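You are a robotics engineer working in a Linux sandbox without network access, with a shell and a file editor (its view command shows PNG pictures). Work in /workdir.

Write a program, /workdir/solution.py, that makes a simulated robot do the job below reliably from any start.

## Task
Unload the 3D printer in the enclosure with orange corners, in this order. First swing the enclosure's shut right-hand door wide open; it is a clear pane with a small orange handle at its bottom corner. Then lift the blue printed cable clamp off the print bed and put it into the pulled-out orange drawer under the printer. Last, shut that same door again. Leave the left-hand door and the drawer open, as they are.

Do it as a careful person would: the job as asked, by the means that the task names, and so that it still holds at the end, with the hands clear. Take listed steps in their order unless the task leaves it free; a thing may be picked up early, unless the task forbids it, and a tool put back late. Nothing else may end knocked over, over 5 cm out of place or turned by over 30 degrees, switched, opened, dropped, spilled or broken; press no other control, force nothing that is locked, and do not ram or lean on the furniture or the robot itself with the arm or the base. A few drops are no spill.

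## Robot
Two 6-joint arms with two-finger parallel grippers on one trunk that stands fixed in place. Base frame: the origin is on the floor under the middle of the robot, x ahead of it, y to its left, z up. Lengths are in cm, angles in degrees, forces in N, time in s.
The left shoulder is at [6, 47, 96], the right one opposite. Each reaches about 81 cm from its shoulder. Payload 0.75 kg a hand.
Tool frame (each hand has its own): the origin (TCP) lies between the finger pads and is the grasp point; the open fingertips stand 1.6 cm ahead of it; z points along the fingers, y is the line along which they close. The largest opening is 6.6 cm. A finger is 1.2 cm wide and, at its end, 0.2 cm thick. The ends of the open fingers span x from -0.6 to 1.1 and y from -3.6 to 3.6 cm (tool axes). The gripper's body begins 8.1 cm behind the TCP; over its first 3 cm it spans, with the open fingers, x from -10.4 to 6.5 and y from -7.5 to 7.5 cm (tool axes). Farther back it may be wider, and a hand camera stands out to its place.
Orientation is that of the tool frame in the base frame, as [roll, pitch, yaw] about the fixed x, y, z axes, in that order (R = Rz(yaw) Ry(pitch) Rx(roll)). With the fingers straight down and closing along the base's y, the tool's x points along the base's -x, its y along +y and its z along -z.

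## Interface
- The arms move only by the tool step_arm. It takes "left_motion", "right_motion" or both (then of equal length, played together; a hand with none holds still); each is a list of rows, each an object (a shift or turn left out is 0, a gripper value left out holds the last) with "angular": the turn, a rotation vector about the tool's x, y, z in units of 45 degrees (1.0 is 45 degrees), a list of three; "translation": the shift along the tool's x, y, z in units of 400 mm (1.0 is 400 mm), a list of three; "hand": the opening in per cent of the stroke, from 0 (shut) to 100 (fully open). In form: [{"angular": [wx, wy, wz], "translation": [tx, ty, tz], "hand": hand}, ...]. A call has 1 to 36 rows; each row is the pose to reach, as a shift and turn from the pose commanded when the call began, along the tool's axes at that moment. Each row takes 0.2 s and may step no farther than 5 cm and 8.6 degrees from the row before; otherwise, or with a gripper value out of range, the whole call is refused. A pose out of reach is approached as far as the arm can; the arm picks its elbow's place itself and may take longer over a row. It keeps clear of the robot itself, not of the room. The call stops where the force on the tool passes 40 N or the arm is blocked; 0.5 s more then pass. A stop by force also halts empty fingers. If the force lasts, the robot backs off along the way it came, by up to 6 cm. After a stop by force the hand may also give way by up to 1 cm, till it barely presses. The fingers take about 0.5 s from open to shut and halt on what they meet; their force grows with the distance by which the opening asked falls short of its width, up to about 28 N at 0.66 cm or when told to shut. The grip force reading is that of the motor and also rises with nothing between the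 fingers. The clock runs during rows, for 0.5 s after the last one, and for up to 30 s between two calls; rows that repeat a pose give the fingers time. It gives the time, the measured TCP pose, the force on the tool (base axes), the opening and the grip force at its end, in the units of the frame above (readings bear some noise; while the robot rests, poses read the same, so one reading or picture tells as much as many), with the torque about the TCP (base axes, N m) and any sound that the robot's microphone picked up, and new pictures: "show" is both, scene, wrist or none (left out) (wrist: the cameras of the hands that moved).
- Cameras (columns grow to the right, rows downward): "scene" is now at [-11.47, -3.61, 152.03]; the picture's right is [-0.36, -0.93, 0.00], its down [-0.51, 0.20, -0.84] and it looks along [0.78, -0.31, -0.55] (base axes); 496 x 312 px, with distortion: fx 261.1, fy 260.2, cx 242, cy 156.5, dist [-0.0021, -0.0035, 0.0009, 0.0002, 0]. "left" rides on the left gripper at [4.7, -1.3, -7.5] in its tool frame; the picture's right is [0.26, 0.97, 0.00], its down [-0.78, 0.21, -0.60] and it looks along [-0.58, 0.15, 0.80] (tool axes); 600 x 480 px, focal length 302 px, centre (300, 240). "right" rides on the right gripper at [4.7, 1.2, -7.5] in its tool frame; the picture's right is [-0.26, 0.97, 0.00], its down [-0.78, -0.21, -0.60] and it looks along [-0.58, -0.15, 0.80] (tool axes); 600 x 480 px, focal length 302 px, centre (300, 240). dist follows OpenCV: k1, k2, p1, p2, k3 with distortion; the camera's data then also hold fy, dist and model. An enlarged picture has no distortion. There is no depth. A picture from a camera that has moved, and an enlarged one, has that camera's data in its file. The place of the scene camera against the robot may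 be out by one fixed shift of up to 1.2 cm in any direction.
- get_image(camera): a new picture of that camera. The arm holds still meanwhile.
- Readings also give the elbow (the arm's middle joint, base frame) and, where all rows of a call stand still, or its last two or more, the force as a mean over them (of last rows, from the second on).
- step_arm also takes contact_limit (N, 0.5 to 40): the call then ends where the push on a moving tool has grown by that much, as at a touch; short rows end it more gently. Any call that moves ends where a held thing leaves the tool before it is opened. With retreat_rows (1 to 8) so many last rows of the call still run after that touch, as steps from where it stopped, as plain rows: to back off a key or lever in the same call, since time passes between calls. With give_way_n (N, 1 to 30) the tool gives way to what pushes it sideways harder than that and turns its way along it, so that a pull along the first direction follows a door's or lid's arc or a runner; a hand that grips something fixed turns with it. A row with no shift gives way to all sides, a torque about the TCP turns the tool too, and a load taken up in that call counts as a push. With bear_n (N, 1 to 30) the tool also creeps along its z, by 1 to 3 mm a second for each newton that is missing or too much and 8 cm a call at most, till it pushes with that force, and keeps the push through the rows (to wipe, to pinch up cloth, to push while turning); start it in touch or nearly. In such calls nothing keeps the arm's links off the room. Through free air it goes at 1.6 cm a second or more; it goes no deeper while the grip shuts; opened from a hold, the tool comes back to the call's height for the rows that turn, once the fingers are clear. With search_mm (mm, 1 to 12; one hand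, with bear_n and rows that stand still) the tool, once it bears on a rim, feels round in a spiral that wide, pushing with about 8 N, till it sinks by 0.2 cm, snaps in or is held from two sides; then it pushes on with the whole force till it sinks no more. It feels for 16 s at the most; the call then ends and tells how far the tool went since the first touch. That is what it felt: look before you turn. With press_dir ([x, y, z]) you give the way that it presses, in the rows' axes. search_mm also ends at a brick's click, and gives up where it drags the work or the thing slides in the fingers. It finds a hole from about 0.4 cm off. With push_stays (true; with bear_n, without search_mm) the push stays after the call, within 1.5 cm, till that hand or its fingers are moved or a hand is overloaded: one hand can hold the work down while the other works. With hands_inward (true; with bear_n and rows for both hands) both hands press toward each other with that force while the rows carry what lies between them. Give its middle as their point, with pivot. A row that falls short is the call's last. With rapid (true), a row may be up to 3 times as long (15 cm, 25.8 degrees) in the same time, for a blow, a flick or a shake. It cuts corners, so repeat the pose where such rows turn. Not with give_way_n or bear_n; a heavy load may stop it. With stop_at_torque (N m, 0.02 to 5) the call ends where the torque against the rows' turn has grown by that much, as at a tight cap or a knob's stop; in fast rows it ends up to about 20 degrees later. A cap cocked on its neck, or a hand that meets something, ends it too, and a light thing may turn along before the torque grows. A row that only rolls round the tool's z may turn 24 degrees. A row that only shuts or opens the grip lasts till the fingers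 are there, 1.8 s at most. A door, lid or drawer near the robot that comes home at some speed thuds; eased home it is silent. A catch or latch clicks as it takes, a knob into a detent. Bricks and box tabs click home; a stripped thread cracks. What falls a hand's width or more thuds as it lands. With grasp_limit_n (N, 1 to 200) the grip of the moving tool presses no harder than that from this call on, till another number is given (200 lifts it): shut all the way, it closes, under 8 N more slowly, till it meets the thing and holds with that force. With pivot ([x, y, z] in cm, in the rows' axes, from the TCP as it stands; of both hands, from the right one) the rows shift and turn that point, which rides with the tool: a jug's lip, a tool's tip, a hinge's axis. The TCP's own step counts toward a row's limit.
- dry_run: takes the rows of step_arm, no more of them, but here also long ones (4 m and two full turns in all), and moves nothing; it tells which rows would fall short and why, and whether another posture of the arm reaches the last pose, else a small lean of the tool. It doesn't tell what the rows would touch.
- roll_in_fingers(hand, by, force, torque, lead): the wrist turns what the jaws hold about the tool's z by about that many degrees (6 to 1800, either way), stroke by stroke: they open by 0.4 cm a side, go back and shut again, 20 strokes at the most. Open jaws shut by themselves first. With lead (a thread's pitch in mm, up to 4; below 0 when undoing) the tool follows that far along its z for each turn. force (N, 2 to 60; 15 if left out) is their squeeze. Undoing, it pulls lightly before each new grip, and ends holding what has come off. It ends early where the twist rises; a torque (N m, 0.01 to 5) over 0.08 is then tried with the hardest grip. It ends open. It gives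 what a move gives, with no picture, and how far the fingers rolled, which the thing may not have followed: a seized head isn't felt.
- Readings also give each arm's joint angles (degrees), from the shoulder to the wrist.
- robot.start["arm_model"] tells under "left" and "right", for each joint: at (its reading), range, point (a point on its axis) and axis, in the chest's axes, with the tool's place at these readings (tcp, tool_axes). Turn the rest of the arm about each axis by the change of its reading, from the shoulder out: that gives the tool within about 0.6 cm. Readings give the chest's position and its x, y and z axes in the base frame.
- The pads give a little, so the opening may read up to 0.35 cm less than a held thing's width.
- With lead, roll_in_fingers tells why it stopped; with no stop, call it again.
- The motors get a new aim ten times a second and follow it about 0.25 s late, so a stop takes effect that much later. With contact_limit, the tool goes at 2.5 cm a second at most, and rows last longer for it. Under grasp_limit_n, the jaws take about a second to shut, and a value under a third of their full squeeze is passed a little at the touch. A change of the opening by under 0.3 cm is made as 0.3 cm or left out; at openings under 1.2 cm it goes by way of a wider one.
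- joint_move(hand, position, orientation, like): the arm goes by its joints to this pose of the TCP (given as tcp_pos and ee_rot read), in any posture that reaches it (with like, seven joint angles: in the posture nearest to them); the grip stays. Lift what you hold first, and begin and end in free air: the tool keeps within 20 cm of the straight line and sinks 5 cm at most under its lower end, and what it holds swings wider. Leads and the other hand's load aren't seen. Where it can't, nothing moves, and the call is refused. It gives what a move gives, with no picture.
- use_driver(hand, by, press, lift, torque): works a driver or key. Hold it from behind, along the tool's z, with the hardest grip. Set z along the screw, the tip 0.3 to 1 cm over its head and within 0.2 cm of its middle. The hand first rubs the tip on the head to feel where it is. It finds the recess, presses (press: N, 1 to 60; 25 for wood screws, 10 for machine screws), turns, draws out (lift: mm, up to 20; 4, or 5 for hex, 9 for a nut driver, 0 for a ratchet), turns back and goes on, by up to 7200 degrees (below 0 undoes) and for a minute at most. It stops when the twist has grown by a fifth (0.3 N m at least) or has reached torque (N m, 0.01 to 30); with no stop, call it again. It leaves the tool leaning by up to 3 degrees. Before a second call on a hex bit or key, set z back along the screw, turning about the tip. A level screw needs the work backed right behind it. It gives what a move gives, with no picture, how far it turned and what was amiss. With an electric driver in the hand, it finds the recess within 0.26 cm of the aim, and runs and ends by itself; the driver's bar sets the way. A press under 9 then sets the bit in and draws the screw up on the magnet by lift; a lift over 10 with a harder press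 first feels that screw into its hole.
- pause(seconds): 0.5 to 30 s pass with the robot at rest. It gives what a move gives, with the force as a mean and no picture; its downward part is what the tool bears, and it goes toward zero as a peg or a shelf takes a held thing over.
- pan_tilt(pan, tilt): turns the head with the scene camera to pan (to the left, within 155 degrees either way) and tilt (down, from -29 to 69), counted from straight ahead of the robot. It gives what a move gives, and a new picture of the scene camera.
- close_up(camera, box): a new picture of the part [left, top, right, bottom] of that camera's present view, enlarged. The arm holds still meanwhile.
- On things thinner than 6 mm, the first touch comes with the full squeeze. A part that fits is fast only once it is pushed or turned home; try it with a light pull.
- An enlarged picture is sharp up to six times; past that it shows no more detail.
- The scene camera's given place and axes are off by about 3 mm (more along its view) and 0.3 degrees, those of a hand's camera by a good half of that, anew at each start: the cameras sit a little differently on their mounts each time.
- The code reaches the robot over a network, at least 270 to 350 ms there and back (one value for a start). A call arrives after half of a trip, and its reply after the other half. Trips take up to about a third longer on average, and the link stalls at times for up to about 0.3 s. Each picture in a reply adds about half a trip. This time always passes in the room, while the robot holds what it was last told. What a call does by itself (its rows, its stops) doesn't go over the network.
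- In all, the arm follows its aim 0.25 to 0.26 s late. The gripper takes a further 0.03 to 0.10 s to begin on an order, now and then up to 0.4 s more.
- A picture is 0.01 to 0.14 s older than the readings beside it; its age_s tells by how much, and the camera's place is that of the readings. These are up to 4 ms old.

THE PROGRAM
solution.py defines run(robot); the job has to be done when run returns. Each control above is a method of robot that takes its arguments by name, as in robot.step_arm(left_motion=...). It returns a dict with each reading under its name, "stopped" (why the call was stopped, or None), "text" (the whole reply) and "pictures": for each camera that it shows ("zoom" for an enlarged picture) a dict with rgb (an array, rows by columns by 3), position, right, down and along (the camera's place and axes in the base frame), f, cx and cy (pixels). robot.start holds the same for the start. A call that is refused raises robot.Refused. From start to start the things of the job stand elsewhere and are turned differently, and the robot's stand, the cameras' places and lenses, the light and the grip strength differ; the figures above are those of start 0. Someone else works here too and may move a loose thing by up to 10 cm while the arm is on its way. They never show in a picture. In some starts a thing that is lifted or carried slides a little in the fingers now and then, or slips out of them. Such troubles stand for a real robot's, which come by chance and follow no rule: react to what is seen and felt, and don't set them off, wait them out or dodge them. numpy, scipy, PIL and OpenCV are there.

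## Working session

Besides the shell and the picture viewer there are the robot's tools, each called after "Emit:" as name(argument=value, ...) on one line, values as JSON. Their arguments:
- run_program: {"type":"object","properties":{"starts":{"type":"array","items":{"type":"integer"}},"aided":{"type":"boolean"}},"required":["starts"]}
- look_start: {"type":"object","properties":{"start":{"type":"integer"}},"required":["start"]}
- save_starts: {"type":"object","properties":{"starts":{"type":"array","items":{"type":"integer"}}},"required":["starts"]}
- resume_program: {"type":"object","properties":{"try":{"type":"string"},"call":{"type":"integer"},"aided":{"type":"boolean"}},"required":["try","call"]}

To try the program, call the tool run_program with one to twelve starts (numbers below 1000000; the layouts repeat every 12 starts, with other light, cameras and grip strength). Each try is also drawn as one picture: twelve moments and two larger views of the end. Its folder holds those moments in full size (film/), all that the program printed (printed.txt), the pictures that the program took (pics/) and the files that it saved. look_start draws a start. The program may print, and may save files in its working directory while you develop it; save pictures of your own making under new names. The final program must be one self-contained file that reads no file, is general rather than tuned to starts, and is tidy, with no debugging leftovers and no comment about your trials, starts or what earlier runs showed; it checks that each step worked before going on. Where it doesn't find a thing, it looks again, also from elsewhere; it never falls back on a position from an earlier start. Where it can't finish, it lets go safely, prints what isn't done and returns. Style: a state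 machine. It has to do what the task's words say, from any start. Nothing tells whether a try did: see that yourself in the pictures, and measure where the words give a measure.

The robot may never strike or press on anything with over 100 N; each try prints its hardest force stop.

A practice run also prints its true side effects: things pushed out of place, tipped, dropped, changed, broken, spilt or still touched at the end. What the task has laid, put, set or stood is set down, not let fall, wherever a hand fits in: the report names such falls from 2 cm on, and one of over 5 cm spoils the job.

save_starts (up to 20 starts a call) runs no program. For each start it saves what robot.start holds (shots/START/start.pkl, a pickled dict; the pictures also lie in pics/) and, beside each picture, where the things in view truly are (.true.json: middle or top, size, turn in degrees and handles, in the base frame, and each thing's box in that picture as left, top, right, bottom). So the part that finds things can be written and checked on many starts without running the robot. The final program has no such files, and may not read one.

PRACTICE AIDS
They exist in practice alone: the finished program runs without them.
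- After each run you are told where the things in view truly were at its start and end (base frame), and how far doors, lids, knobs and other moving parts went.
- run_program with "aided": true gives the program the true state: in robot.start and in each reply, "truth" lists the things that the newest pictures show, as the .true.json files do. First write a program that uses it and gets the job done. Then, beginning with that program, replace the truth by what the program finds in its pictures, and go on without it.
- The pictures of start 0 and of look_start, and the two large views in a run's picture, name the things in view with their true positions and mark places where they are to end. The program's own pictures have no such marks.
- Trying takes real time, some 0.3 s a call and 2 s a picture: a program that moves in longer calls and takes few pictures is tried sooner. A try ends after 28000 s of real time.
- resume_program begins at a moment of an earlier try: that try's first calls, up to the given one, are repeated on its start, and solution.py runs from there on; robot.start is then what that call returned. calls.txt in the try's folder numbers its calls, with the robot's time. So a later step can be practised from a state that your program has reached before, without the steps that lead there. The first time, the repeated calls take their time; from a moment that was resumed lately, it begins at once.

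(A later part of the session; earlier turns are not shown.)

```bash
cd /workdir/dev; cat p1.py
```

```text
"""Unload the 3D printer: open the right door, put the clamp into the drawer, shut the door.

Lengths are in cm and angles in degrees. All planning is done in the enclosure's frame: its
origin is at the foot of the right door's hinge, x points into the enclosure, y to the left, z up.
"""
import collections
import contextlib
import copy
import enum
import itertools

import cv2
import numpy as np
from scipy.ndimage import map_coordinates
from scipy.optimize import least_squares
from scipy.spatial import ConvexHull
from scipy.spatial.distance import cdist
from scipy.spatial.transform import Rotation


# ------------------------------------------------------------------------------------ geometry

def vec(*values):
    return np.array(values, float)


def turn(axis, degrees):
    """Rotation matrices about the x (0), y (1) or z (2) axis."""
    angle = np.radians(np.asarray(degrees, float))
    i, j = (axis + 1) % 3, (axis + 2) % 3
    rot = np.zeros(angle.shape + (3, 3))
    rot[..., axis, axis] = 1
    rot[..., i, i] = rot[..., j, j] = np.cos(angle)
    rot[..., j, i] = np.sin(angle)
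    rot[..., i, j] = -np.sin(angle)
    return rot


def apply(rot, v):
    return (rot @ np.asarray(v, float)[..., None])[..., 0]


def rotvec(rot):
    return Rotation.from_matrix(rot).as_rotvec(degrees=True)


def from_rotvec(v):
    return Rotation.from_rotvec(v, degrees=True).as_matrix()


def aim(heading, dip, roll=0.0):
    """Tool axes with the fingers along this heading, dipped below the level and rolled."""
    return turn(2, heading) @ turn(1, 90 + np.asarray(dip, float)) @ turn(2, roll)


def grid(*axes):
    """One flat array per axis, which together hold every combination."""
    return np.array(list(itertools.product(*axes)), float).T


def corners(x0, x1, y0, y1, z0, z1):
    return grid((x0, x1), (y0, y1), (z0, z1)).T


def beads(start, end, count):
    return np.linspace(start, end, count, axis=-2)


# ------------------------------------------------------------------------ the room and the arms

TABLE_HEIGHT = 93.0
BED_Z = 6.5
DRAWER_FLOOR_Z = -9.9
DRAWER_Y = (4.0, 20.6)
DOOR_WIDTH = 21.8
LEFT_HINGE = vec(0, 44.2, 0)

FIXED_BOXES = (
    (0.5, 55.6, -5.5, 49.7, -5.0, 0.0),         # table top
    (0.5, 55.6, -5.5, 49.7, 43.2, 62.0),        # roof and what stands on it
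    (0.5, 5.7, -5.5, 0.0, -93.0, 43.2),         # right post
    (0.5, 5.7, 44.2, 49.7, -93.0, 43.2),        # left post
    (-1.0, 0.5, 45.7, 49.0, 3.0, 11.0),         # power button
    (5.0, 55.6, -5.0, -2.0, 0.0, 43.2),         # right pane
    (5.0, 55.6, 46.2, 49.2, 0.0, 43.2),         # left pane
    (1.6, 6.0, 5.3, 32.2, 0.0, 3.5),            # printer's panel, with its keys and dial
    (2.4, 6.0, 5.3, 32.2, 0.0, 5.1),
    (4.7, 30.0, 5.3, 32.2, 0.0, BED_Z),         # print bed and its tab
    (2.6, 5.0, 21.5, 29.5, 6.2, BED_Z),
    (22.5, 31.0, 8.5, 15.0, 26.5, 43.0),        # print head
    (27.0, 37.0, -2.0, 44.0, 27.5, 43.0),       # gantry
    (28.5, 39.0, 0.0, 7.5, 0.0, 43.0),          # right column
    (28.5, 39.0, 31.5, 44.0, 0.0, 43.0),        # left column
    (-1.8, 1.0, 21.8, 38.5, -10.2, -5.4),       # shut drawer
    (4.0, 60.0, -84.0, -27.5, -93.0, 62.0),     # the black enclosure and the room its door takes
    (-6.0, 4.0, -34.0, -30.6, 3.5, 57.0),
    (-17.4, -6.0, -32.0, -28.9, 3.5, 57.0))
DOOR_BOXES = np.array([(-0.3, 0.3, -0.5, DOOR_WIDTH, 0.3, 43.2),        # pane
                       (-2.9, 0.3, 18.6, DOOR_WIDTH, 0.3, 1.7)])        # handle
TRUNK_BOXES = ((-20.0, 18.5, -62.0, 62.0, 0.0, 84.0), (-24.0, -7.0, -9.0, 9.0, 84.0, 160.0))
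ARM_FOOT = (-12.0, 9.7, -9.4, 9.4, -96.0, -5.2)      # seen from the shoulder

UPPER_ARM, FOREARM, HAND = vec(5.955, 0, 30), 30.0, 19.97
LONGEST_SPAN = 60.2                                 # from the shoulder to the wrist
JOINT_LEVERS = vec(1.1, 1.1, 0.8, 0.3, 0.35, 0.2)   # how far a degree moves the hand
FULL_OPENING = 6.6
FINGERTIP = 1.6
FINGER_BALLS = np.array([  # x, y beyond the pad, z, radius
    (0.25, 0.1, 1.2, 0.5), (0.2, 0.4, -0.2, 0.8), (0.1, 0.8, -2.0, 1.2), (0.0, 1.4, -4.2, 1.7),
    (0.0, 2.1, -6.5, 2.1)])
HAND_BALLS = np.array(  # the rail, the bracket, the wrist
    [(0, y, -8.6, r) for y, r in ((-5.6, 2.4), (-2.8, 2.8), (0, 3.0), (2.8, 2.8), (5.6, 2.4))]
    + [(-8.2, 0, -10.6, 2.9), (-4.8, 0, -12.0, 2.3), (0, 0, -13.0, 3.0), (0, 0, -16.5, 3.2)])
CAMERA_BALL = vec(5.3, 1.35, -8.3, 1.4)
FOREARM_RADII = vec(3.6, 3.4, 3.3, 3.3, 3.3, 3.2, 3.0, 2.8, 2.9, 3.4, 3.7)
ELBOW_BALLS = np.array([(x, y, 30, 3.5) for x in (1, 6) for y in (-3.0, 3.0)])
UPPER_ARM_RADII = np.full(8, 5.3)
NO_BALLS = np.zeros((0, 4))


def box_distance(points, boxes):
    """Signed distance of each point from the nearest of the axis-aligned boxes."""
    boxes = np.asarray(boxes, np.float32).reshape(-1, 3, 2)
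    points = np.moveaxis(points, -1, 0).astype(np.float32, order="C")
    best = np.full(points.shape[1:], np.inf, np.float32)
    for box in boxes:
        x, y, z = (np.maximum(low - p, p - high) for (low, high), p in zip(box, points))
        outside = np.sqrt(np.maximum(x, 0) ** 2 + np.maximum(y, 0) ** 2 + np.maximum(z, 0) ** 2)
        best = np.minimum(best, outside + np.minimum(np.maximum(np.maximum(x, y), z), 0))
    return best


def ball_distance(points, balls):
    """Signed distance of each point from the nearest of the balls (x, y, z, radius)."""
    if not len(balls) or not points.size:
        return np.full(points.shape[:-1], np.inf)
    apart = cdist(points.reshape(-1, 3), balls[:, :3]) - balls[:, 3]
    return apart.min(1).reshape(points.shape[:-1])


class Room:
    """What is known of the enclosure and of the things in it."""

    def __init__(self, site):
        self.site = np.array(site, float)   # the enclosure's x, y, z and yaw in the base frame
        self.door = 0.0
        self.left_door = 100.0              # until they are measured: standing open,
        self.drawer_front = -16.0           # and as far out as it goes
        self.drawer_contents = NO_BALLS
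        self.clamp_balls = NO_BALLS

    def from_base(self, points):
        return (points - self.site[:3]) @ turn(2, self.site[3])

    def to_base(self, points):
        return points @ turn(2, self.site[3]).T + self.site[:3]

    def drawer_walls(self):
        front, (right, left) = self.drawer_front, DRAWER_Y
        return [(x0, x1, y0, y1, -10.3, -5.5) for x0, x1, y0, y1 in (
            (front, front + 0.3, right, left), (front, 1, right, right + 0.3),
            (front, 1, left - 0.3, left))]

    def distance(self, points):
        """Distance from everything but the right door and the clamp."""
        floor = (self.drawer_front - 2, 1, *DRAWER_Y, -10.3, DRAWER_FLOOR_Z)
        mirrored = ((points - LEFT_HINGE) * vec(1, -1, 1)) @ turn(2, self.left_door)
        return np.min([box_distance(points, [*FIXED_BOXES, *self.drawer_walls(), floor]),
                       box_distance(mirrored, DOOR_BOXES) - 0.7,
                       ball_distance(points, self.drawer_contents)], axis=0)

    def shelter(self, points):
        """How far points lie inside the space low over the table and the drawer."""
        return -box_distance(points, [(0.0, 50, -2, 46, -5, 17),
                                      (self.drawer_front + 1, 8, 4.0, 20.6, -15, 17)])


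def links(q):
    """Elbow and wrist, seen from the shoulder, and the tool's axes at joint angles q."""
    upper = turn(2, q[..., 0]) @ turn(1, q[..., 1])
    fore = upper @ turn(1, q[..., 2])
    elbow = upper @ UPPER_ARM
    tool = fore @ turn(2, q[..., 3]) @ turn(1, q[..., 4]) @ turn(2, q[..., 5])
    return elbow, elbow + FOREARM * fore[..., 2], tool


def forward(q):
    """The TCP, seen from the shoulder, and the tool's axes at joint angles q."""
    _, wrist, rot = links(np.asarray(q, float))
    return wrist + HAND * rot[..., 2], rot


def inverse(tcp, rot):
    """Joint angles for tool poses that are given from the shoulder."""
    w = tcp - HAND * rot[..., 2]
    upper, kink = np.linalg.norm(UPPER_ARM), np.arctan2(UPPER_ARM[0], UPPER_ARM[2])
    cosine = ((w ** 2).sum(-1) - upper ** 2 - FOREARM ** 2) / (2 * upper * FOREARM)
    bend = np.arccos(np.clip(cosine, -1, 1))
    lift = (np.arctan2(np.hypot(w[..., 0], w[..., 1]), w[..., 2])
            - np.arctan2(FOREARM * np.sin(bend), upper + FOREARM * np.cos(bend)))
    waist = np.arctan2(w[..., 1], w[..., 0])
    m = turn(1, -np.degrees(lift + bend)) @ turn(2, -np.degrees(waist)) @ rot
    return np.degrees(np.stack([
        waist, lift - kink, bend + kink, np.arctan2(m[..., 1, 2], m[..., 0, 2]),
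        np.arccos(np.clip(m[..., 2, 2], -1, 1)), np.arctan2(m[..., 2, 1], -m[..., 2, 0])], -1))


class ArmModel:
    """An arm's poses and clearances in the enclosure's frame, in true joint angles."""

    def __init__(self, room, shoulder, limits):
        self.room, self.shoulder = room, shoulder
        self.low, self.high = limits[:, 0] + 8, limits[:, 1] - 8
        self.low[0], self.high[0] = -105, 105
        self.low[4] = 14            # the wrist stays bent one way, off its singular posture
        self.low[2] = 22            # the elbow is never quite straight
        self.offsets = np.zeros(6)  # true joint angles less their readings
        self.shyness = 0.5          # how far it stays from where the robot stops it to spare itself
        self.load = NO_BALLS        # what the hand holds, in the tool's frame
        self.other_arm = NO_BALLS   # the idle arm, in the base frame
        self.doubt = 0.0            # grows while a step keeps failing
        self.random = np.random.default_rng(0)

    def waver(self, scores):
        """The scores of plans, blurred by doubt so that one that fails is not repeated for ever."""
        return scores + self.random.normal(0, self.doubt, len(scores))

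    def pose(self, q):
        tcp, rot = forward(q)
        return self.room.from_base(self.shoulder + tcp), turn(2, -self.room.site[3]) @ rot

    def solve(self, tcp, rot):
        """Joint angles for tool poses; NaN where a pose is out of reach."""
        q = inverse(self.room.to_base(tcp) - self.shoulder, turn(2, self.room.site[3]) @ rot)
        return np.where(((q < self.low) | (q > self.high)).any(-1, keepdims=True), np.nan, q)

    def balls(self, q, opening):
        """Balls round the fingers, load, hand, forearm, elbow and upper arm, in that order.

        Gives their centres in the base frame, and their radii.
        """
        elbow, wrist, rot = links(q)
        finger = FINGER_BALLS + vec(0, opening / 2, 0, 0)
        camera = CAMERA_BALL * vec(1, -np.sign(self.shoulder[1]), 1, 1)
        tool = np.r_[finger, finger * vec(1, -1, 1, 1), self.load, HAND_BALLS, [camera]]
        centres = np.concatenate([
            wrist[:, None] + (tool[:, :3] + vec(0, 0, HAND)) @ rot.transpose(0, 2, 1),
            beads(wrist, elbow, len(FOREARM_RADII)),
            ELBOW_BALLS[:, :3] @ turn(1, -q[:, 1]) @ turn(2, -q[:, 0]),
            beads(elbow * 7 / 8, elbow * 0, len(UPPER_ARM_RADII))], 1)
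        radii = np.r_[tool[:, 3], FOREARM_RADII, ELBOW_BALLS[:, 3], UPPER_ARM_RADII]
        return centres + self.shoulder, radii

    def clearance(self, q, opening, door=None, working=False):
        """Least gap to the surroundings for each posture; -inf for one that is out of reach.

        The fingers of a working hand are meant to be at the door or the clamp, and may come
        closer to other things than the rest of the arm.
        """
        shape = q.shape[:-1]
        door = np.broadcast_to(self.room.door if door is None else door, shape).ravel()
        q = q.reshape(-1, 6)
        result = np.full(len(q), -np.inf)
        valid = ~np.isnan(q[:, 0])
        centres, radii = self.balls(q[valid], opening)
        points = self.room.from_base(centres)
        gap = np.minimum(self.room.distance(points), ball_distance(centres, self.other_arm) - 2)
        work_gap = np.minimum(box_distance(points @ turn(2, door[valid]), DOOR_BOXES),
                              ball_distance(points, self.room.clamp_balls))
        fingers = 2 * len(FINGER_BALLS)
        if working:
            work_gap[:, :fingers] = np.inf
            gap[:, :fingers] += np.tile(vec(1.5, 1.3, 1.2, 0.8, 0.4), 2)
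            gap[:, fingers:fingers + len(self.load)] = np.inf
        elif len(self.load):    # what is carried stays where it could be taken up again if it fell
            middle = points[:, fingers:fingers + len(self.load)].mean(1)
            gap[:, 0] = np.minimum(gap[:, 0], self.room.shelter(middle) + 2)
        result[valid] = np.minimum((np.minimum(gap, work_gap) - radii).min(1),
                                   2 * (self.own_gap(q[valid], opening) - self.shyness))
        return result.reshape(shape)

    def own_gap(self, q, opening):
        """Least gap to the robot itself, as it reckons it, or to the wrist's singular place."""
        centres, radii = self.balls(q - self.offsets, opening)
        count = len(radii) - len(FOREARM_RADII) - len(ELBOW_BALLS) - len(UPPER_ARM_RADII)
        tool, upper = centres[:, :count], centres[:, -len(UPPER_ARM_RADII):]
        squares = ((tool ** 2).sum(-1)[..., None] + (upper ** 2).sum(-1)[:, None]
                   - 2 * tool @ upper.transpose(0, 2, 1))
        own = np.minimum(np.sqrt(np.abs(squares.min(-1))) - 6.0,
                         box_distance(tool - self.shoulder, ARM_FOOT))
        outward = ((centres[:, count] - self.shoulder) * turn(2, q[:, 0])[..., 0]).sum(-1)
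        return np.min([(own - radii[:count]).min(1), (outward - 5) / 2,
                       (box_distance(centres, TRUNK_BOXES) - radii).min(1)], axis=0)
```

```bash
cd /workdir/dev; cat p3.py
```

```text
# ------------------------------------------------------------------------------------ planning

class Setback(Exception):
    """A step has not worked."""


def travel(a, b):
    """Roughly how far the hand moves between two postures."""
    return np.linalg.norm((b - a) * JOINT_LEVERS, axis=-1)


def densify(path, step=1.0):
    """The same joint path, with a posture at least every so many cm of travel."""
    pieces = [np.linspace(a, b, int(travel(a, b) / step) + 2)[1:] for a, b in zip(path, path[1:])]
    return np.concatenate([[path[0]], *pieces])


class Router:
    """Finds a joint path through free air by growing a random tree from each end."""

    def __init__(self, arm, start, goal, opening, margin):
        self.arm, self.opening, self.margin = arm, opening, margin
        self.ends = np.array([start, goal])
        self.end_gaps = arm.clearance(self.ends, opening)
        self.random = arm.random

    def free_part(self, a, b):
        """The postures from a toward b up to the first tight one, and whether b is reached."""
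        q = densify([a, b], 1.5)
        near_ends = self.end_gaps - 0.2 + 0.12 * travel(q[:, None], self.ends)
        free = self.arm.clearance(q, self.opening) >= np.minimum(self.margin, near_ends.min(1))
        return (q, True) if free.all() else (q[:free.argmin()], False)

    def grow(self, tree, target):
        nearest = travel(np.array([branch[-1] for branch in tree]), target).argmin()
        part, whole = self.free_part(tree[nearest][-1], target)
        for posture in [*part[5:-1:5], *part[-1:]] if whole or len(part) > 1 else []:
            tree.append([*tree[nearest], posture])
        return whole

    def target(self, tree, count):
        """A posture to grow toward: by turns anywhere round the ends, and close to the tree."""
        if count % 4 < 2:
            spread = vec(30, 40, 40, 40, 40, 40) * min(0.3 + count / 100, 1.5)
            return self.random.uniform(np.maximum(self.ends.min(0) - spread, self.arm.low),
                                       np.minimum(self.ends.max(0) + spread, self.arm.high))
        branch = tree[self.random.integers(len(tree))]
        return np.clip(self.random.normal(branch[-1], vec(20, 8, 12, 25, 15, 25)),
                       self.arm.low, self.arm.high)

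    def search(self, rounds):
        if self.free_part(*self.ends)[1]:
            return list(self.ends)
        trees = [[[end]] for end in self.ends]
        for count in range(rounds):
            grown, other = trees[count % 2], trees[1 - count % 2]
            self.grow(grown, self.target(grown, count))
            if self.grow(other, grown[-1][-1]):
                return self.shorten(trees[0][-1] + trees[1][-1][-2::-1])
        return None

    def shorten(self, path):
        for _ in range(60):
            steps = np.sort(self.random.uniform(0, len(path) - 1, 2))
            i, j = steps.astype(int)
            a, b = (path[k] + (path[k + 1] - path[k]) * (s - k) for k, s in zip((i, j), steps))
            if i < j and self.free_part(a, b)[1]:
                path = [*path[:i + 1], a, b, *path[j + 1:]]
        return path


def route(arm, start, goal, opening):
    """A joint path between two postures that keeps as well clear of things as it can."""
    for margin, rounds in ((3.2, 400), (2.2, 800), (1.4, 1600)):
        path = Router(arm, start, goal, opening, margin).search(rounds)
        if path is not None:
            return path
    raise Setback("there is no free way for the arm")


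def smoothness(q):
    """A penalty for paths (along the first axis) on which a joint has to whirl."""
    jump = np.abs(np.diff(q, axis=0)).max((0, -1))
    return np.nan_to_num(np.maximum(jump - 15, 0) / 10, nan=np.inf)


class Hold:
    """A way of working the door.

    Its settings are the hand's slant to the door, its dip, its roll and its height.
    """

    def __init__(self, point, facing, contact, opening, retreat, slants, dips, rolls, heights):
        self.point, self.facing, self.contact = point, facing, contact
        self.opening, self.retreat = opening, retreat
        first, last, *rest = grid(slants, slants, dips, rolls, heights)
        self.choices = np.array([[first, *rest], [last, *rest]]).transpose(2, 0, 1)

    def pose(self, angle, setting, away=0.0):
        """The tool's pose with the door at this angle; away is 1 where it stands off."""
        slant, dip, roll, height = np.moveaxis(setting, -1, 0)
        rot, door = aim(angle + self.facing + slant, dip, roll), turn(2, angle)
        point = self.point + np.multiply.outer(height, vec(0, 0, 1))
        point = point + np.multiply.outer(away, self.retreat)
        return apply(door, point) - apply(rot, self.contact), rot

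    def angle(self, tcp, rot):
        """The door's angle when the tool works it from this pose."""
        x, y, _ = tcp + rot @ self.contact
        return np.degrees(np.arctan2(-x, y) - np.arctan2(-self.point[0], self.point[1]))


PINCH = Hold(vec(-2.15, 20.9, 0), 0, vec(0.25, 0, 0.7), 3.2, vec(-4.5, 0, 1.0),
             range(-30, 31, 10), (14, 18, 22), (-90, 90), (0.74,))
CAGE = Hold(vec(0, 20.4, 0), -90, vec(0, 0, 0), FULL_OPENING, vec(0, 6.0, 0),
            range(-45, 46, 9), (5, 15, 27, 40), (0, 180), (6, 10, 15))
PUSH = Hold(vec(-0.1, 19.0, 0), 0, vec(0.25, 0, FINGERTIP), 0.0, vec(-4.0, 0, 0),
            range(-45, 46, 15), (15, 27, 40), (-90, 0, 90), (4, 8))


class Swing:
    """The best settings of a hold for turning the door from one angle to another."""

    def __init__(self, arm, hold, start, end):
        self.arm, self.hold, self.start, self.end = arm, hold, start, end
        count = int(abs(end - start) / 10) + 2
        share = np.r_[0, np.linspace(0, 1, count), 1][:, None]
        away = np.r_[1, np.zeros(count), 1][:, None]
        angles = start + (end - start) * share
        first, last = hold.choices.transpose(1, 0, 2)
        q = arm.solve(*hold.pose(angles, first + (last - first) * share[..., None], away))
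        scores = arm.waver(-smoothness(q) - 0.008 * (np.abs(first[:, 0]) + np.abs(last[:, 0])))
        if hold is PINCH:
            scores -= 0.02 * np.abs(last - first)[:, 0]
        usable = np.isfinite(scores)
        gaps = arm.clearance(q[:, usable], hold.opening, angles, working=True).min(0)
        bend = q[:, usable, 4].min(0)
        scores[usable] += np.minimum(gaps, 2.5) + np.minimum(bend - 30, 0) / 20
        self.score, self.settings = scores.max(), hold.choices[scores.argmax()]

    def pose(self, angle, away=0.0):
        share = np.clip((angle - self.start) / (self.end - self.start), 0, 1)
        first, last = self.settings
        return self.hold.pose(angle, first + np.multiply.outer(share, last - first), away)


def best_plan(plans):
    return max(plans, key=lambda plan: plan.score)


def best_swing(arms, hold, start, end):
    swing = best_plan(Swing(arm, hold, start, end) for arm in arms)
    if swing.score < -1.5:
        raise Setback("no arm can follow the door")
    return swing


CLAMP_BALLS = np.array([(x, 0, 0.9, 1.3) for x in (-2.3, -0.8, 0.8, 2.3)])
CLAMP_HALF_LENGTH = 3.47
GRASP_POINT = vec(-2.2, 0, 0)   # the clamp is taken by the ribbed end that is nearer to the hand
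RELEASE_OPENING, DRAG_OPENING = 3.6, 4.4
UP = vec(0, 0, 1)


def clamp_balls(pose):
    """Balls round the clamp at each of these poses."""
    centres = pose[..., None, :3] + CLAMP_BALLS[:, :3] @ turn(2, -pose[..., 3])
    return np.concatenate([centres, 0 * centres[..., :1] + CLAMP_BALLS[:, 3:]], -1)


def clamp_hold(pose, skew, dip):
    """The tool's pose with its fingertips beside the clamp's end, down at what it stands on."""
    rot = aim(pose[..., 3] + skew, dip)
    tcp = pose[..., :3] + apply(turn(2, pose[..., 3]), GRASP_POINT) - apply(rot, vec(0.3, 0, 0.8))
    tcp -= 0.7 * np.sin(np.radians(skew))[..., None] * rot[..., 1]
    tcp[..., 2] = pose[..., 2] - FINGERTIP * rot[..., 2, 2] + 1.1 * np.abs(rot[..., 2, 0])
    return tcp, rot


def stretch_penalty(q):
    return np.nan_to_num(np.maximum(40 - q[..., 2], 0) / 25 + np.maximum(30 - q[..., 4], 0) / 20)


class Grasp:
    """An arm's best way to take the clamp. Askew, the closing fingers turn it into line."""

    def __init__(self, arm, clamp):
        flip, skew, dip = grid((0, 180), range(-48, 49, 4), range(20, 81, 2))
        tcp, rot = clamp_hold(clamp + np.outer(flip, vec(0, 0, 0, 1)), skew, dip)
        self.back = np.clip((clamp[0] - 8) / 3, 0, 1)   # the lift stays over the bed
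        q = arm.solve(np.array([tcp, self.above(tcp, rot), self.above(tcp, rot, self.back)]), rot)
        gaps = arm.clearance(q, 5.5, working=True).min(0)
        scores = arm.waver(np.minimum(gaps, 1.8) - np.abs(skew) / 35 - np.abs(dip - 56) / 40
                           - stretch_penalty(q[0]))
        scores[gaps < 0.3] = -np.inf
        best = scores.argmax()
        self.arm, self.score = arm, scores[best]
        self.flip, self.skew, self.dip = flip[best], skew[best], dip[best]
        self.opening = min(5.0 + abs(self.skew) / 15, FULL_OPENING)

    @staticmethod
    def above(tcp, rot, back=1.0):
        return tcp - 2.5 * rot[..., 2] * vec(back, back, 1) + 3.0 * UP

    def pose(self, clamp, away=0.0):
        """The tool's pose with the clamp at this pose; away is 1 where it stands off."""
        tcp, rot = clamp_hold(clamp + vec(0, 0, 0, self.flip), self.skew, self.dip)
        return tcp + away * (self.above(tcp, rot) - tcp), rot

    def lifted(self, clamp):
        tcp, rot = self.pose(clamp)
        return self.above(tcp, rot, self.back), rot

    def seat(self, clamp):
        """The pose that the clamp should have, now that the fingers have closed on it."""
        pose = vec(0, 0, clamp[2], clamp[3] + self.flip + self.skew)
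        pose[:2] = (self.arm.pose(self.arm.q)[0] - clamp_hold(pose, 0.0, self.dip)[0])[:2]
        return pose

    def load(self):
        """Balls round the clamp once it is held, in the tool's frame."""
        tcp, rot = clamp_hold(np.zeros(4), 0.0, self.dip)
        return np.c_[(CLAMP_BALLS[:, :3] - tcp) @ rot, CLAMP_BALLS[:, 3]]


class Drag:
    """An arm's best way to draw the clamp closer along the bed, by its nearer end.

    In line with the clamp, the very tips of the fingers pinch that end. Across it, they stay shut
    and catch in the groove between its posts. It trails them, and so turns to point at the arm.
    """

    def __init__(self, arm, clamp):
        flip, skew, dip, roll = grid((0, 180), range(-88, 89, 4), range(14, 51, 2),
                                     range(-30, 31, 15))
        pinch = (np.abs(skew) <= 28) & (np.abs(roll) <= 15)
        homeward = (arm.room.from_base(arm.shoulder) - clamp[:3]) * vec(1, 1, 0)
        goal = clamp[:3] + 8.5 * homeward / np.linalg.norm(homeward)
        self.arm, self.goal = arm, np.clip(goal[:2], (7, 10), (26, 29))
        self.flip, self.height = flip, np.where(pinch, 0.9, 1.4)
        self.rot = aim(clamp[3] + flip + skew, dip, roll)
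        way = [self.pose(clamp, 0, 2.5), self.pose(clamp, 0), self.pose(clamp, 1)]
        q = np.array([arm.solve(*pose) for pose in way])
        gaps = np.full(len(flip), -np.inf)
        for usable, opening in ((pinch, DRAG_OPENING), (~pinch & (np.abs(skew) + dip > 62), 0.0)):
            gaps[usable] = arm.clearance(q[:, usable], opening, working=True).min(0)
        scores = arm.waver(np.minimum(gaps, 1.8) + np.minimum(gaps, 0.6) + 0.5 * pinch
                           + (dip - np.abs(roll)) / 60 - stretch_penalty(q[1]))
        scores[gaps < 0] = -np.inf
        best = scores.argmax()
        self.score, self.flip, self.height, self.rot = (
            values[best] for values in (scores, flip, self.height, self.rot))
        self.opening, self.press = (DRAG_OPENING, 0.3) if pinch[best] else (0.0, 2.0)

    def pose(self, clamp, drawn, lift=0.0):
        """The tool's pose at this share of the stroke."""
        start = clamp[:3] - 2.4 * turn(2, clamp[3] + self.flip)[..., 0]
        tip = start + drawn * (vec(*self.goal, clamp[2]) - start)
        tip[..., 2] += self.height + lift
        return tip - apply(self.rot, vec(1.1, 0, FINGERTIP)), self.rot


class Placement:
    """The best free spot in the drawer for the clamp, once it is held by this grasp.

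    Where the hand has to be steeper there, the clamp's free end lands first and it tips level.
    """

    def __init__(self, grasp):
        arm, room, held_dip = grasp.arm, grasp.arm.room, grasp.dip
        x, y, yaw = grid(np.arange(room.drawer_front + 2, -1.5, 0.75),
                         np.arange(DRAWER_Y[0] + 2, DRAWER_Y[1] - 1.9, 0.75), range(-120, 121, 8))
        spots = np.c_[x, y, 0 * x + DRAWER_FLOOR_Z, yaw]
        centres = clamp_balls(spots)[..., :3]
        tall = room.drawer_contents[room.drawer_contents[:, 3] > 0.6]
        gap = np.minimum(box_distance(centres, room.drawer_walls()), ball_distance(centres, tall))
        gap = np.minimum(gap, 0.5 - centres[..., 0]).min(1) - 1.3
        unevenness = 0.3 * np.clip(room.drawer_front + 4 - centres[..., 0].min(1), 0, 1)
        for ball in room.drawer_contents:
            overlap = np.clip(2.0 - ball_distance(centres, ball[None]).min(1), 0, 1)
            unevenness = np.maximum(unevenness, overlap * (ball[2] + ball[3] - DRAWER_FLOOR_Z))
        merit = 1.5 * np.minimum(gap, 1.2) - unevenness
        if gap.max() <= 0.3:
            raise Setback("there is no free spot in the drawer")
        spot, dip = grid(np.flatnonzero(gap > 0.3), range(28, 81, 4))
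        spots, merit = spots[spot.astype(int)], merit[spot.astype(int)]
        self.spot, self.dip, self.tilt = spots, dip, np.maximum(dip - held_dip, 0)
        way = [self.pose(0), self.pose(0, 3), self.pose(0, 6.5), self.pose(1), self.pose(1, 6.5)]
        q = np.array([arm.solve(*pose) for pose in way])
        scores = arm.waver(merit - np.abs(dip - held_dip) / 30 - stretch_penalty(q).max(0))
        scores[np.isnan(q).any((0, 2))] = -np.inf
        gaps = np.full(len(scores), np.inf)
        for postures in q:
            alive = np.isfinite(scores) & (gaps > 0.3)
            gaps[alive] = np.minimum(
                gaps[alive], arm.clearance(postures[alive], RELEASE_OPENING, working=True))
        scores = np.where(gaps > 0.3, scores + 1.5 * np.minimum(gaps, 1.5), -np.inf)
        if not np.isfinite(scores).any():
            raise Setback("the hand cannot get to a free spot in the drawer")
        best = scores.argmax()
        self.spot, self.dip, self.tilt = spots[best], dip[best], self.tilt[best]

    def pose(self, tilted, lift=0.0):
        """The tool's pose with the clamp at this share of its tilt, about its free end."""
        tcp, rot = clamp_hold(self.spot, 0 * self.dip, self.dip)
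        lever = GRASP_POINT + vec(-CLAMP_HALF_LENGTH, 0, 0.9)
        swing = turn(1, tilted * self.tilt) @ lever - lever
        return tcp + apply(turn(2, self.spot[..., 3]), swing) + (lift + 0.25) * UP, rot


def viewpoints(arm, target, height):
    """Postures in front of the enclosure that show a point to the hand's camera, the best first."""
    x, y, heading, dip = grid((-14, -11, -8), range(8, 36, 4), range(-60, 61, 10), (30, 45, 60, 75))
    tcp, rot = np.c_[x, y, 0 * x + height], aim(heading, dip)
    q = arm.solve(tcp, rot)
    line = apply(rot.transpose(0, 2, 1), target - tcp) - CAMERA_BALL[:3] * vec(1, 0, 1)
    astray = np.degrees(np.arccos(line @ vec(-0.34, 0, 0.94) / np.linalg.norm(line, axis=1)))
    gaps = arm.clearance(q, FULL_OPENING)
    scores = np.minimum(gaps, 3.5) - astray / 20 - np.abs(heading) / 60 - np.abs(q[:, 3]) / 90
    return [q[k] for k in np.argsort(-np.nan_to_num(scores, nan=-np.inf))[:24:8] if gaps[k] > 1.5]


def folded_posture(arm):
    """A posture that is out of the way of the door, of the other arm and of the head's view."""
    waist, shoulder, roll = grid(range(-60, 61, 10), (-55, -45, -35), (-90, -45, 0, 45, 90))
    q = np.c_[waist, shoulder, 70 - shoulder, 0 * roll, 0 * roll + 100, roll]
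    gaps = np.min([arm.clearance(q, FULL_OPENING, door) for door in range(0, 131, 10)], axis=0)
    return q[(np.minimum(gaps, 3.5) - 0.01 * np.abs(waist) - 0.002 * np.abs(roll)
              - 0.005 * np.abs(shoulder + 45)).argmax()]
```

```bash
cd /workdir/dev; cat p4.py p5.py
```

```text
# -------------------------------------------------------------------------------------- moving

STIFFNESS = vec(1.7, 2.4, 3.0, 0.85, 0.85, 0.85)    # N m for a degree that a joint is held back
FRICTION_LEADS = np.array([(-0.15, -0.5, -0.65, -0.3, -0.3, -0.3),     # going down
                           (0.15, 0.5, 0.3, 0.3, 0.3, 0.3)])           # going up


class Stopped(Setback):
    """A move was ended by the robot."""


class Arm(ArmModel):
    """A real arm: it allows for its joints' friction and for the error of their readings."""

    def __init__(self, robot, hand, room):
        model = robot.start["arm_model"][hand]
        super().__init__(room, np.add(robot.start["chest position"], model["point"][1]),
                         np.delete(model["range"], 2, axis=0))
        self.robot, self.hand = robot, hand
        self.mount = np.zeros(6)        # shift and turn of the hand's camera on its mount
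        self.sightings = []
        self.rising = np.ones(6, int)   # which way each joint last turned
        self.sag = 1.7                  # the shoulder's extra lead for lifting the stretched arm
        self.trim = np.zeros(3)         # what the commands need on top of the joints' leads
        self.opening = FULL_OPENING
        self.clicks = 0                 # how many have been heard during its moves
        self.note(robot.start)
        self.command = forward(self.reading)

    def note(self, reply):
        self.reply = reply
        self.clicks += "click" in reply["text"]
        self.width = reply[f"{self.hand}_grip_width"]
        rot = Rotation.from_euler("xyz", reply[f"{self.hand}_ee_rot"], degrees=True).as_matrix()
        self.reading = inverse(np.array(reply[f"{self.hand}_tcp_pos"]) - self.shoulder, rot)

    @property
    def q(self):
        return self.reading + self.offsets

    @staticmethod
    def stretch(q):
        elbow, wrist, _ = links(q)
        return max((elbow + 1.2 * wrist) @ turn(2, q[0])[:, 0] / 80, 0)

    def lead(self, q, push):
        """How far the joints' commands have to be ahead: for their friction, or for a push."""
        leads = FRICTION_LEADS.copy()
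        leads[0, 1] -= self.sag * self.stretch(q)
        if push is None:
            return leads[self.rising, range(6)]
        levers = (self.pose(q + 0.01 * np.eye(6))[0] - self.pose(q)[0]) / np.radians(0.01) / 100
        return leads.mean(0) + levers @ push / STIFFNESS

    def send(self, poses, first_openings=()):
        """Play commanded poses as rows."""
        openings = itertools.chain(first_openings, itertools.repeat(self.opening))
        rows = [self.command]
        for tcp, rot in poses:
            start, axes = rows[-1]
            twist = rotvec(axes.T @ rot)
            parts = int(max(np.linalg.norm(tcp - start) / 4.5, np.linalg.norm(twist) / 7.5)) + 1
            rows += [(start + share * (tcp - start), axes @ from_rotvec(share * twist))
                     for share in np.linspace(0, 1, parts + 1)[1:]]
        rows = rows[1:]
        while rows:
            origin, axes = self.command
            part = list(itertools.takewhile(
                lambda row: np.linalg.norm(rotvec(axes.T @ row[1])) < 150, rows[:36]))
            motion = [{"translation": ((tcp - origin) @ axes / 40).tolist(),
                       "angular": (rotvec(axes.T @ rot) / 45).tolist(),
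                       "hand": 100 * next(openings) / FULL_OPENING} for tcp, rot in part]
            self.note(self.robot.step_arm(**{f"{self.hand}_motion": motion}))
            if self.reply["stopped"]:
                self.halt(self.reply["stopped"])
            if "out of reach" in self.reply["text"]:
                self.shyness += 0.4
                self.halt("has come to the end of its reach")
            self.command, rows = part[-1], rows[len(part):]

    def halt(self, reason):
        """Begin afresh from where the arm has come to a stand."""
        self.command = forward(self.reading + self.lead(self.q, np.zeros(3)))
        self.trim = np.zeros(3)
        raise Stopped(f"the {self.hand} arm {reason}")

    def drive(self, path, pace, touching=False, push=None):
        """Go along a joint path, by pace cm a row (a number or a function of the postures)."""
        paces = np.broadcast_to(pace(path) if callable(pace) else pace, len(path))
        times = np.r_[0, np.cumsum(travel(path[:-1], path[1:]) / paces[1:] + 1e-9)]
        rows = np.linspace(0, times[-1], int(times[-1]) + 2)[1:]
        poses, extreme, was_rising = [], path[0], self.rising[1]
        for q in np.array([np.interp(rows, times, joint) for joint in path.T]).T:
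            back = (extreme - q) * (2 * self.rising - 1)
            reverses = back > 0.12 / JOINT_LEVERS
            extreme = np.where(reverses | (back < 0), q, extreme)
            self.rising = self.rising ^ reverses
            tcp, rot = forward(extreme - self.offsets + self.lead(q, push))
            poses.append((tcp + self.trim, rot))
        self.send(poses + poses[-1:])
        if self.miss(path[-1]) > 4 and push is None:
            self.halt("has not got where it was sent")
        if not touching:
            self.learn(extreme, self.rising[1] != was_rising and travel(path[0], path[-1]) < 12)

    def learn(self, goal, shoulder_reversed):
        """Let the commands make up for what the arm has just missed its goal by."""
        miss = forward(goal - self.offsets)[0] - forward(self.reading)[0]
        if shoulder_reversed and self.stretch(goal) > 0.3:
            lever = np.cross(turn(2, goal[0])[:, 1], forward(goal)[0]) * np.radians(1)
            short = miss @ lever / (lever @ lever)
            change = short * (2 * self.rising[1] - 1) / self.stretch(goal)
            self.sag = np.clip(self.sag + 0.7 * change, 0.5, 3.0)
            miss = miss if self.rising[1] else miss - 0.7 * short * lever
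        self.trim = np.clip(self.trim + miss, -1.8, 1.8)

    def follow(self, path, pace, touching=False, push=None):
        """Drive along a path, and go on after the stops that mean nothing.

        A stretched arm's friction alone can pass for a push, and a pane that has brushed both
        open fingers for a thing that was held. A move into touch may be stopped at its very end.
        """
        path = densify(path, 0.25)
        while True:
            try:
                self.drive(path, pace, touching, push)
                return
            except Stopped as stop:
                done = travel(self.q, path).argmin()
                if "left the tool" in str(stop):
                    harmless = self.opening > 0
                else:
                    harmless = "force" in str(stop) and push is None and self.q[2] < 60
                if touching and self.miss(path[-1]) < 0.6:
                    return
                if not harmless or done < 2:
                    raise
                path = np.array([self.q, *path[min(done + 1, len(path) - 1):]])

    def miss(self, goal):
        (p0, p1), (r0, r1) = forward([self.q, goal])
        return np.linalg.norm(p1 - p0) + 0.05 * np.linalg.norm(rotvec(r0.T @ r1))

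    def reach(self, tcp, rot):
        """Joint angles for tool poses, which may fall a trifle short of those too far off."""
        wrist = tcp - HAND * rot[..., 2] - self.room.from_base(self.shoulder)
        span = np.linalg.norm(wrist, axis=-1, keepdims=True)
        q = self.solve(tcp - wrist / span * np.clip(span - LONGEST_SPAN, 0, 0.8), rot)
        if np.isnan(q).any():
            raise Setback(f"a pose is out of the {self.hand} arm's reach")
        return q

    def go(self, goal):
        """Go to a posture through free air, slowly where it is tight."""
        def pace(q):
            return np.clip(1.5 * self.clearance(q, self.opening), 1.5, 5.0)
        self.follow(route(self, self.q, goal, self.opening), pace)

    def glide(self, tcp, rot, pace=1.0, within=0.25, touching=False):
        """Take the tool straight to a pose nearby; in free air, make up for what it misses by."""
        start, axes = self.pose(self.q)
        share = np.linspace(0, 1, 6)[1:, None]
        path = self.reach(start + share * (tcp - start),
                          axes @ from_rotvec(share * rotvec(axes.T @ rot)))
        self.follow([self.q, *path], pace, touching)
        for _ in range(3):
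            if not touching and self.miss(path[-1]) > within:
                self.follow([self.q, path[-1]], 0.7)

    def bear(self, posture, force):
        """Push along the enclosure's x, with the force turned a little toward the arm's own line.

        Straight across that line, the friction of shoulder and elbow would lock the arm.
        """
        heading = np.clip(0.55 * (self.q[0] - self.room.site[3]), -28, 28)
        with contextlib.suppress(Stopped):
            self.follow([self.q, posture], 0.5, True, force * turn(2, heading)[:, 0])

    def grip(self, opening, slowly=False):
        if opening != self.opening:
            steps = int(abs(opening - self.opening) / 0.32) if slowly else 0
            ramp, self.opening = np.linspace(self.opening, opening, steps + 1)[1:], opening
            self.send([self.command] * (steps + 3), ramp.tolist())

    def holds(self, widths):
        return self.opening == 0 and widths[0] < self.width < widths[1]

    def body(self):
        centres, radii = self.balls(self.q[None], FULL_OPENING)
        return np.c_[centres[0], radii]

    def look(self):
        self.picture = self.robot.get_image(camera=self.hand)["pictures"][self.hand]
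        return self.view()

    def view(self):
        """The picture that the hand has just taken, placed where its camera is believed to be."""
        tcp, rot = forward(self.reading)
        view = View(self.picture).moved(rot.T, -rot.T @ (tcp + self.shoulder))
        self.camera = view.eye, view.axes
        view.eye, view.axes = self.mounted(self.mount)
        view.covers = [finger.moved(np.eye(3), vec(0, side * self.width / 2, 0))
                       for finger, side in zip(FINGERS, (-1, 1))]
        return view.moved(*self.pose(self.q)[::-1])

    def mounted(self, mount):
        eye, axes = self.camera
        return eye + axes @ mount[:3], axes @ from_rotvec(mount[3:])


class Calibration:
    """Joint offsets, camera mounts and the enclosure's site, from what the hands have seen."""

    SITE_SPREAD = vec(0.8, 0.8, 0.5, 0.7)
    ARM_SPREAD = vec(0.5, 0.5, 0.5, 2.5, 2.5, 2.5, 0.17, 0.17, 0.3, 0.2, 0.2, 0.2)
    POSE_NOISE = vec(0.12, 0.12, 0.12, 0.25, 0.25, 0.25)

    def __init__(self, room, arms):
        self.room, self.arms, self.first_site = room, arms, room.site.copy()
        self.values = np.zeros(4 + 12 * len(arms))
        self.spread = np.r_[self.SITE_SPREAD, np.tile(self.ARM_SPREAD, len(arms))]

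    def add(self, arm, view, fit):
        """Take in a fit of the landmarks to a hand's picture, unless it belies all the others."""
        cost = np.sum(self.misses(self.values) ** 2) / 2
        seen = view.moved(*fit.inverse())
        noise = np.linalg.inv(fit.information) + np.diag(self.POSE_NOISE ** 2)
        arm.sightings.append((arm.reading, seen.eye, seen.axes, fit.pivot,
                              np.linalg.inv(np.linalg.cholesky(noise))))
        result = least_squares(self.misses, self.values, x_scale=self.spread)
        credible = result.cost < cost + 25
        if credible:
            self.values = result.x
        else:
            arm.sightings.pop()
        self.misses(self.values)
        return credible

    def misses(self, values):
        self.room.site = self.first_site + values[:4]
        misses = [values / self.spread]
        for arm, own in zip(self.arms, values[4:].reshape(-1, 12)):
            arm.offsets, arm.mount = own[:6], own[6:]
            if arm.sightings:
                readings, eyes, axes, pivots, weights = map(np.array, zip(*arm.sightings))
                tcp, rot = arm.pose(readings + arm.offsets)
                eye, view_axes = arm.mounted(arm.mount)
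                error = rot @ view_axes @ axes.transpose(0, 2, 1)
                shift = tcp + rot @ eye + apply(error, pivots - eyes) - pivots
                miss = apply(weights, np.c_[shift, rotvec(error)])
                miss[-1] *= 2
                misses.append(miss.ravel())
        return np.concatenate(misses)


class Head:
    """The scene camera, with its own idea of where the enclosure stands."""

    def __init__(self, robot):
        self.robot = robot
        self.picture = robot.start["pictures"]["scene"]
        self.rot, self.shift = np.eye(3), np.zeros(3)

    def turn_to(self, pan, tilt):
        self.picture = self.robot.pan_tilt(pan=float(pan), tilt=float(tilt))["pictures"]["scene"]

    def face(self, point):
        x, y, z = (point - self.shift) @ self.rot - self.picture["position"]
        self.turn_to(np.degrees(np.arctan2(y, x)), np.degrees(np.arctan2(-z, np.hypot(x, y))))

    def whole_view(self):
        return View(self.picture).moved(self.rot, self.shift)

    def close_view(self, points):
        view = self.whole_view()
        pixels = np.clip(view.project(points), 0, view.size - 1)
        box = [*np.floor(pixels.min(0)), *np.ceil(pixels.max(0))]
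        reply = self.robot.close_up(camera="scene", box=[int(edge) for edge in box])
        return View(reply["pictures"]["zoom"]).moved(self.rot, self.shift)

    def find_enclosure(self, pan):
        """Whether the enclosure shows with the head at this pan (None: as it stands)."""
        if pan is not None:
            self.turn_to(pan, 35)
        site = search_enclosure(View(self.picture))
        self.rot = turn(2, -site[3])
        self.shift = -self.rot @ site[:3]
        return self.align(self.whole_view(), 30)

    def align(self, view, least_support):
        fit = Fit(view, LANDMARKS, vec(0, 20, 0), (1.5, 1.5, 1, 0.3, 0.3, 3), search=False)
        if fit.support < least_support or fit.share < 0.45:
            return False
        rot, shift = fit.inverse()
        self.rot, self.shift = rot @ self.rot, rot @ self.shift + shift
        return True

    def site(self):
        middle = vec(0, 20, 0)
        yaw = -rotvec(self.rot)[2]
        return vec(*((middle - self.shift) @ self.rot - turn(2, yaw) @ middle), yaw)


# ---------------------------------------------------------------------------------- the station

SHUT_WITHIN = 1.2   # a door that shows no larger angle is shut
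DOOR_SWEEP = apply(turn(2, np.arange(0, 131, 10)), vec(0, 23, 1))
LEFT_DOOR_SWEEP, LEFT_DOOR_ANGLES = corners(-22, 0, 36, 58, 0, 2), np.arange(60, 131, 0.7)
DRAWER_REGION = corners(-17, 3, 3, 22, -10, -5)
CLAMP_REGION = np.r_[corners(1, 30, 0, 44, 0, 8), DRAWER_REGION]


class Station:
    """The robot at the enclosure: it measures the room and has one arm at work at a time."""

    def __init__(self, robot):
        self.head = Head(robot)
        if not any(self.head.find_enclosure(pan) for pan in (None, 0, -35, 35)):
            raise Setback("the enclosure is not in sight")
        self.room = Room(self.head.site())
        self.arms = [Arm(robot, hand, self.room) for hand in ("left", "right")]
        self.arm = self.arms[0]     # the one at work
        self.sighted = False        # whether its last picture showed the landmarks
        self.head.face(vec(-8, 16, 4))
        self.glance_at_left_door()
        self.homes = {}
        for arm, other in (self.arms, self.arms[::-1]):
            arm.other_arm = other.body()
            self.arm, self.homes[arm] = arm, folded_posture(arm)
            self.rest()
            other.other_arm = arm.body()
        if not self.head.align(self.head.close_view(corners(-3, 3, -4, 48, -10, 6)), 100):
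            raise Setback("the enclosure's front is hidden")
        self.room.site = self.head.site()
        self.calibration = Calibration(self.room, self.arms)
        self.measure_left_door()
        self.measure_drawer()
        self.measure_door()

    def rest(self):
        """Fold the working arm up; tells whether it had to move."""
        home = self.homes[self.arm]
        away = travel(self.arm.q, home) > 6
        if away:
            self.arm.go(home)
        return away

    def employ(self, arm):
        """Set an arm to work. At first its hand is shown the printer, to calibrate it."""
        if arm is not self.arm:
            self.rest()
        self.arm = arm
        for posture in [] if arm.sightings else viewpoints(arm, vec(3, 18, 2.5), 10):
            arm.go(posture)
            self.sight()
            if arm.sightings:
                break
        if not arm.sightings:
            raise Setback(f"the {arm.hand} hand's camera does not make out the enclosure")
        return arm

    def scenery(self):
        return LANDMARKS + drawer_at(self.room.drawer_front)

    def sight(self):
        """Look with the working hand, and correct its calibration by the landmarks that it sees."""
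        arm, door = self.arm, door_at(self.room.door)
        fixed, loose = (self.scenery(), door) if self.room.door else (self.scenery() + door, [])
        view, tcp = arm.look(), arm.pose(arm.q)[0]
        fit = Fit(view, fixed, tcp, np.repeat((0.6, 1.5), 3), loose, search=False)
        if fit.share < (0.45 if arm.sightings else 0.8):
            fit = max(fit, Fit(view, fixed, tcp, np.repeat((1.2, 4.0), 3), loose),
                      key=lambda choice: choice.support)
        self.sighted = (fit.support >= 40 and fit.share >= 0.5
                        and self.calibration.add(arm, view, fit))
        return arm.view()

    def views(self, region):
        """Ever more thorough looks at a region: by the head, with the arm folded up, by hand."""
        yield self.head.close_view(region)
        self.rest()
        yield self.head.close_view(region)
        for arm in self.arms:
            for height in (18, 6):
                for posture in viewpoints(arm, region.mean(0), height)[:1]:
                    self.employ(arm).go(posture)
                    yield self.sight()

    def find_setting(self, name, region, model, settings, scenery):
        for view in self.views(region):
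            setting = best_setting(view, model, settings, scenery)
            if setting is not None:
                return setting, view
        raise Setback(f"{name} is not to be seen")

    def glance_at_left_door(self):
        """A first look, for folding the arms up; till then, one of them may hide the door."""
        view = self.head.close_view(LEFT_DOOR_SWEEP)
        angle = best_setting(view, left_door_at, LEFT_DOOR_ANGLES, LANDMARKS)
        if angle is not None:
            self.room.left_door = angle

    def measure_left_door(self):
        self.room.left_door, _ = self.find_setting(
            "the left door", LEFT_DOOR_SWEEP, left_door_at, LEFT_DOOR_ANGLES, LANDMARKS)

    def measure_drawer(self):
        self.room.drawer_front, view = self.find_setting(
            "the pulled-out drawer", DRAWER_REGION, drawer_at, np.arange(-17, -6, 0.15), LANDMARKS)
        self.room.drawer_contents = drawer_contents(view, self.room.drawer_front)

    def measure_door(self):
        angle, view = self.find_setting(
            "the door", DOOR_SWEEP, door_at, np.arange(-2, 133, 0.7), self.scenery())
        angle = refine_door(view, angle, self.scenery())
        self.room.door = angle if angle > SHUT_WITHIN else 0.0

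    def find_clamp(self):
        """The clamp's pose, wherever it lies."""
        for view in self.views(CLAMP_REGION):
            for foot in clamp_sightings(view, self.room):
                if not view.covers:
                    view = self.head.close_view(foot + corners(-5, 5, -5, 5, 0, 2))
                pose = clamp_pose(view, foot)
                if clamp_overlap(view, pose) > 0.4:
                    return pose
        raise Setback("the clamp is not to be seen")
```

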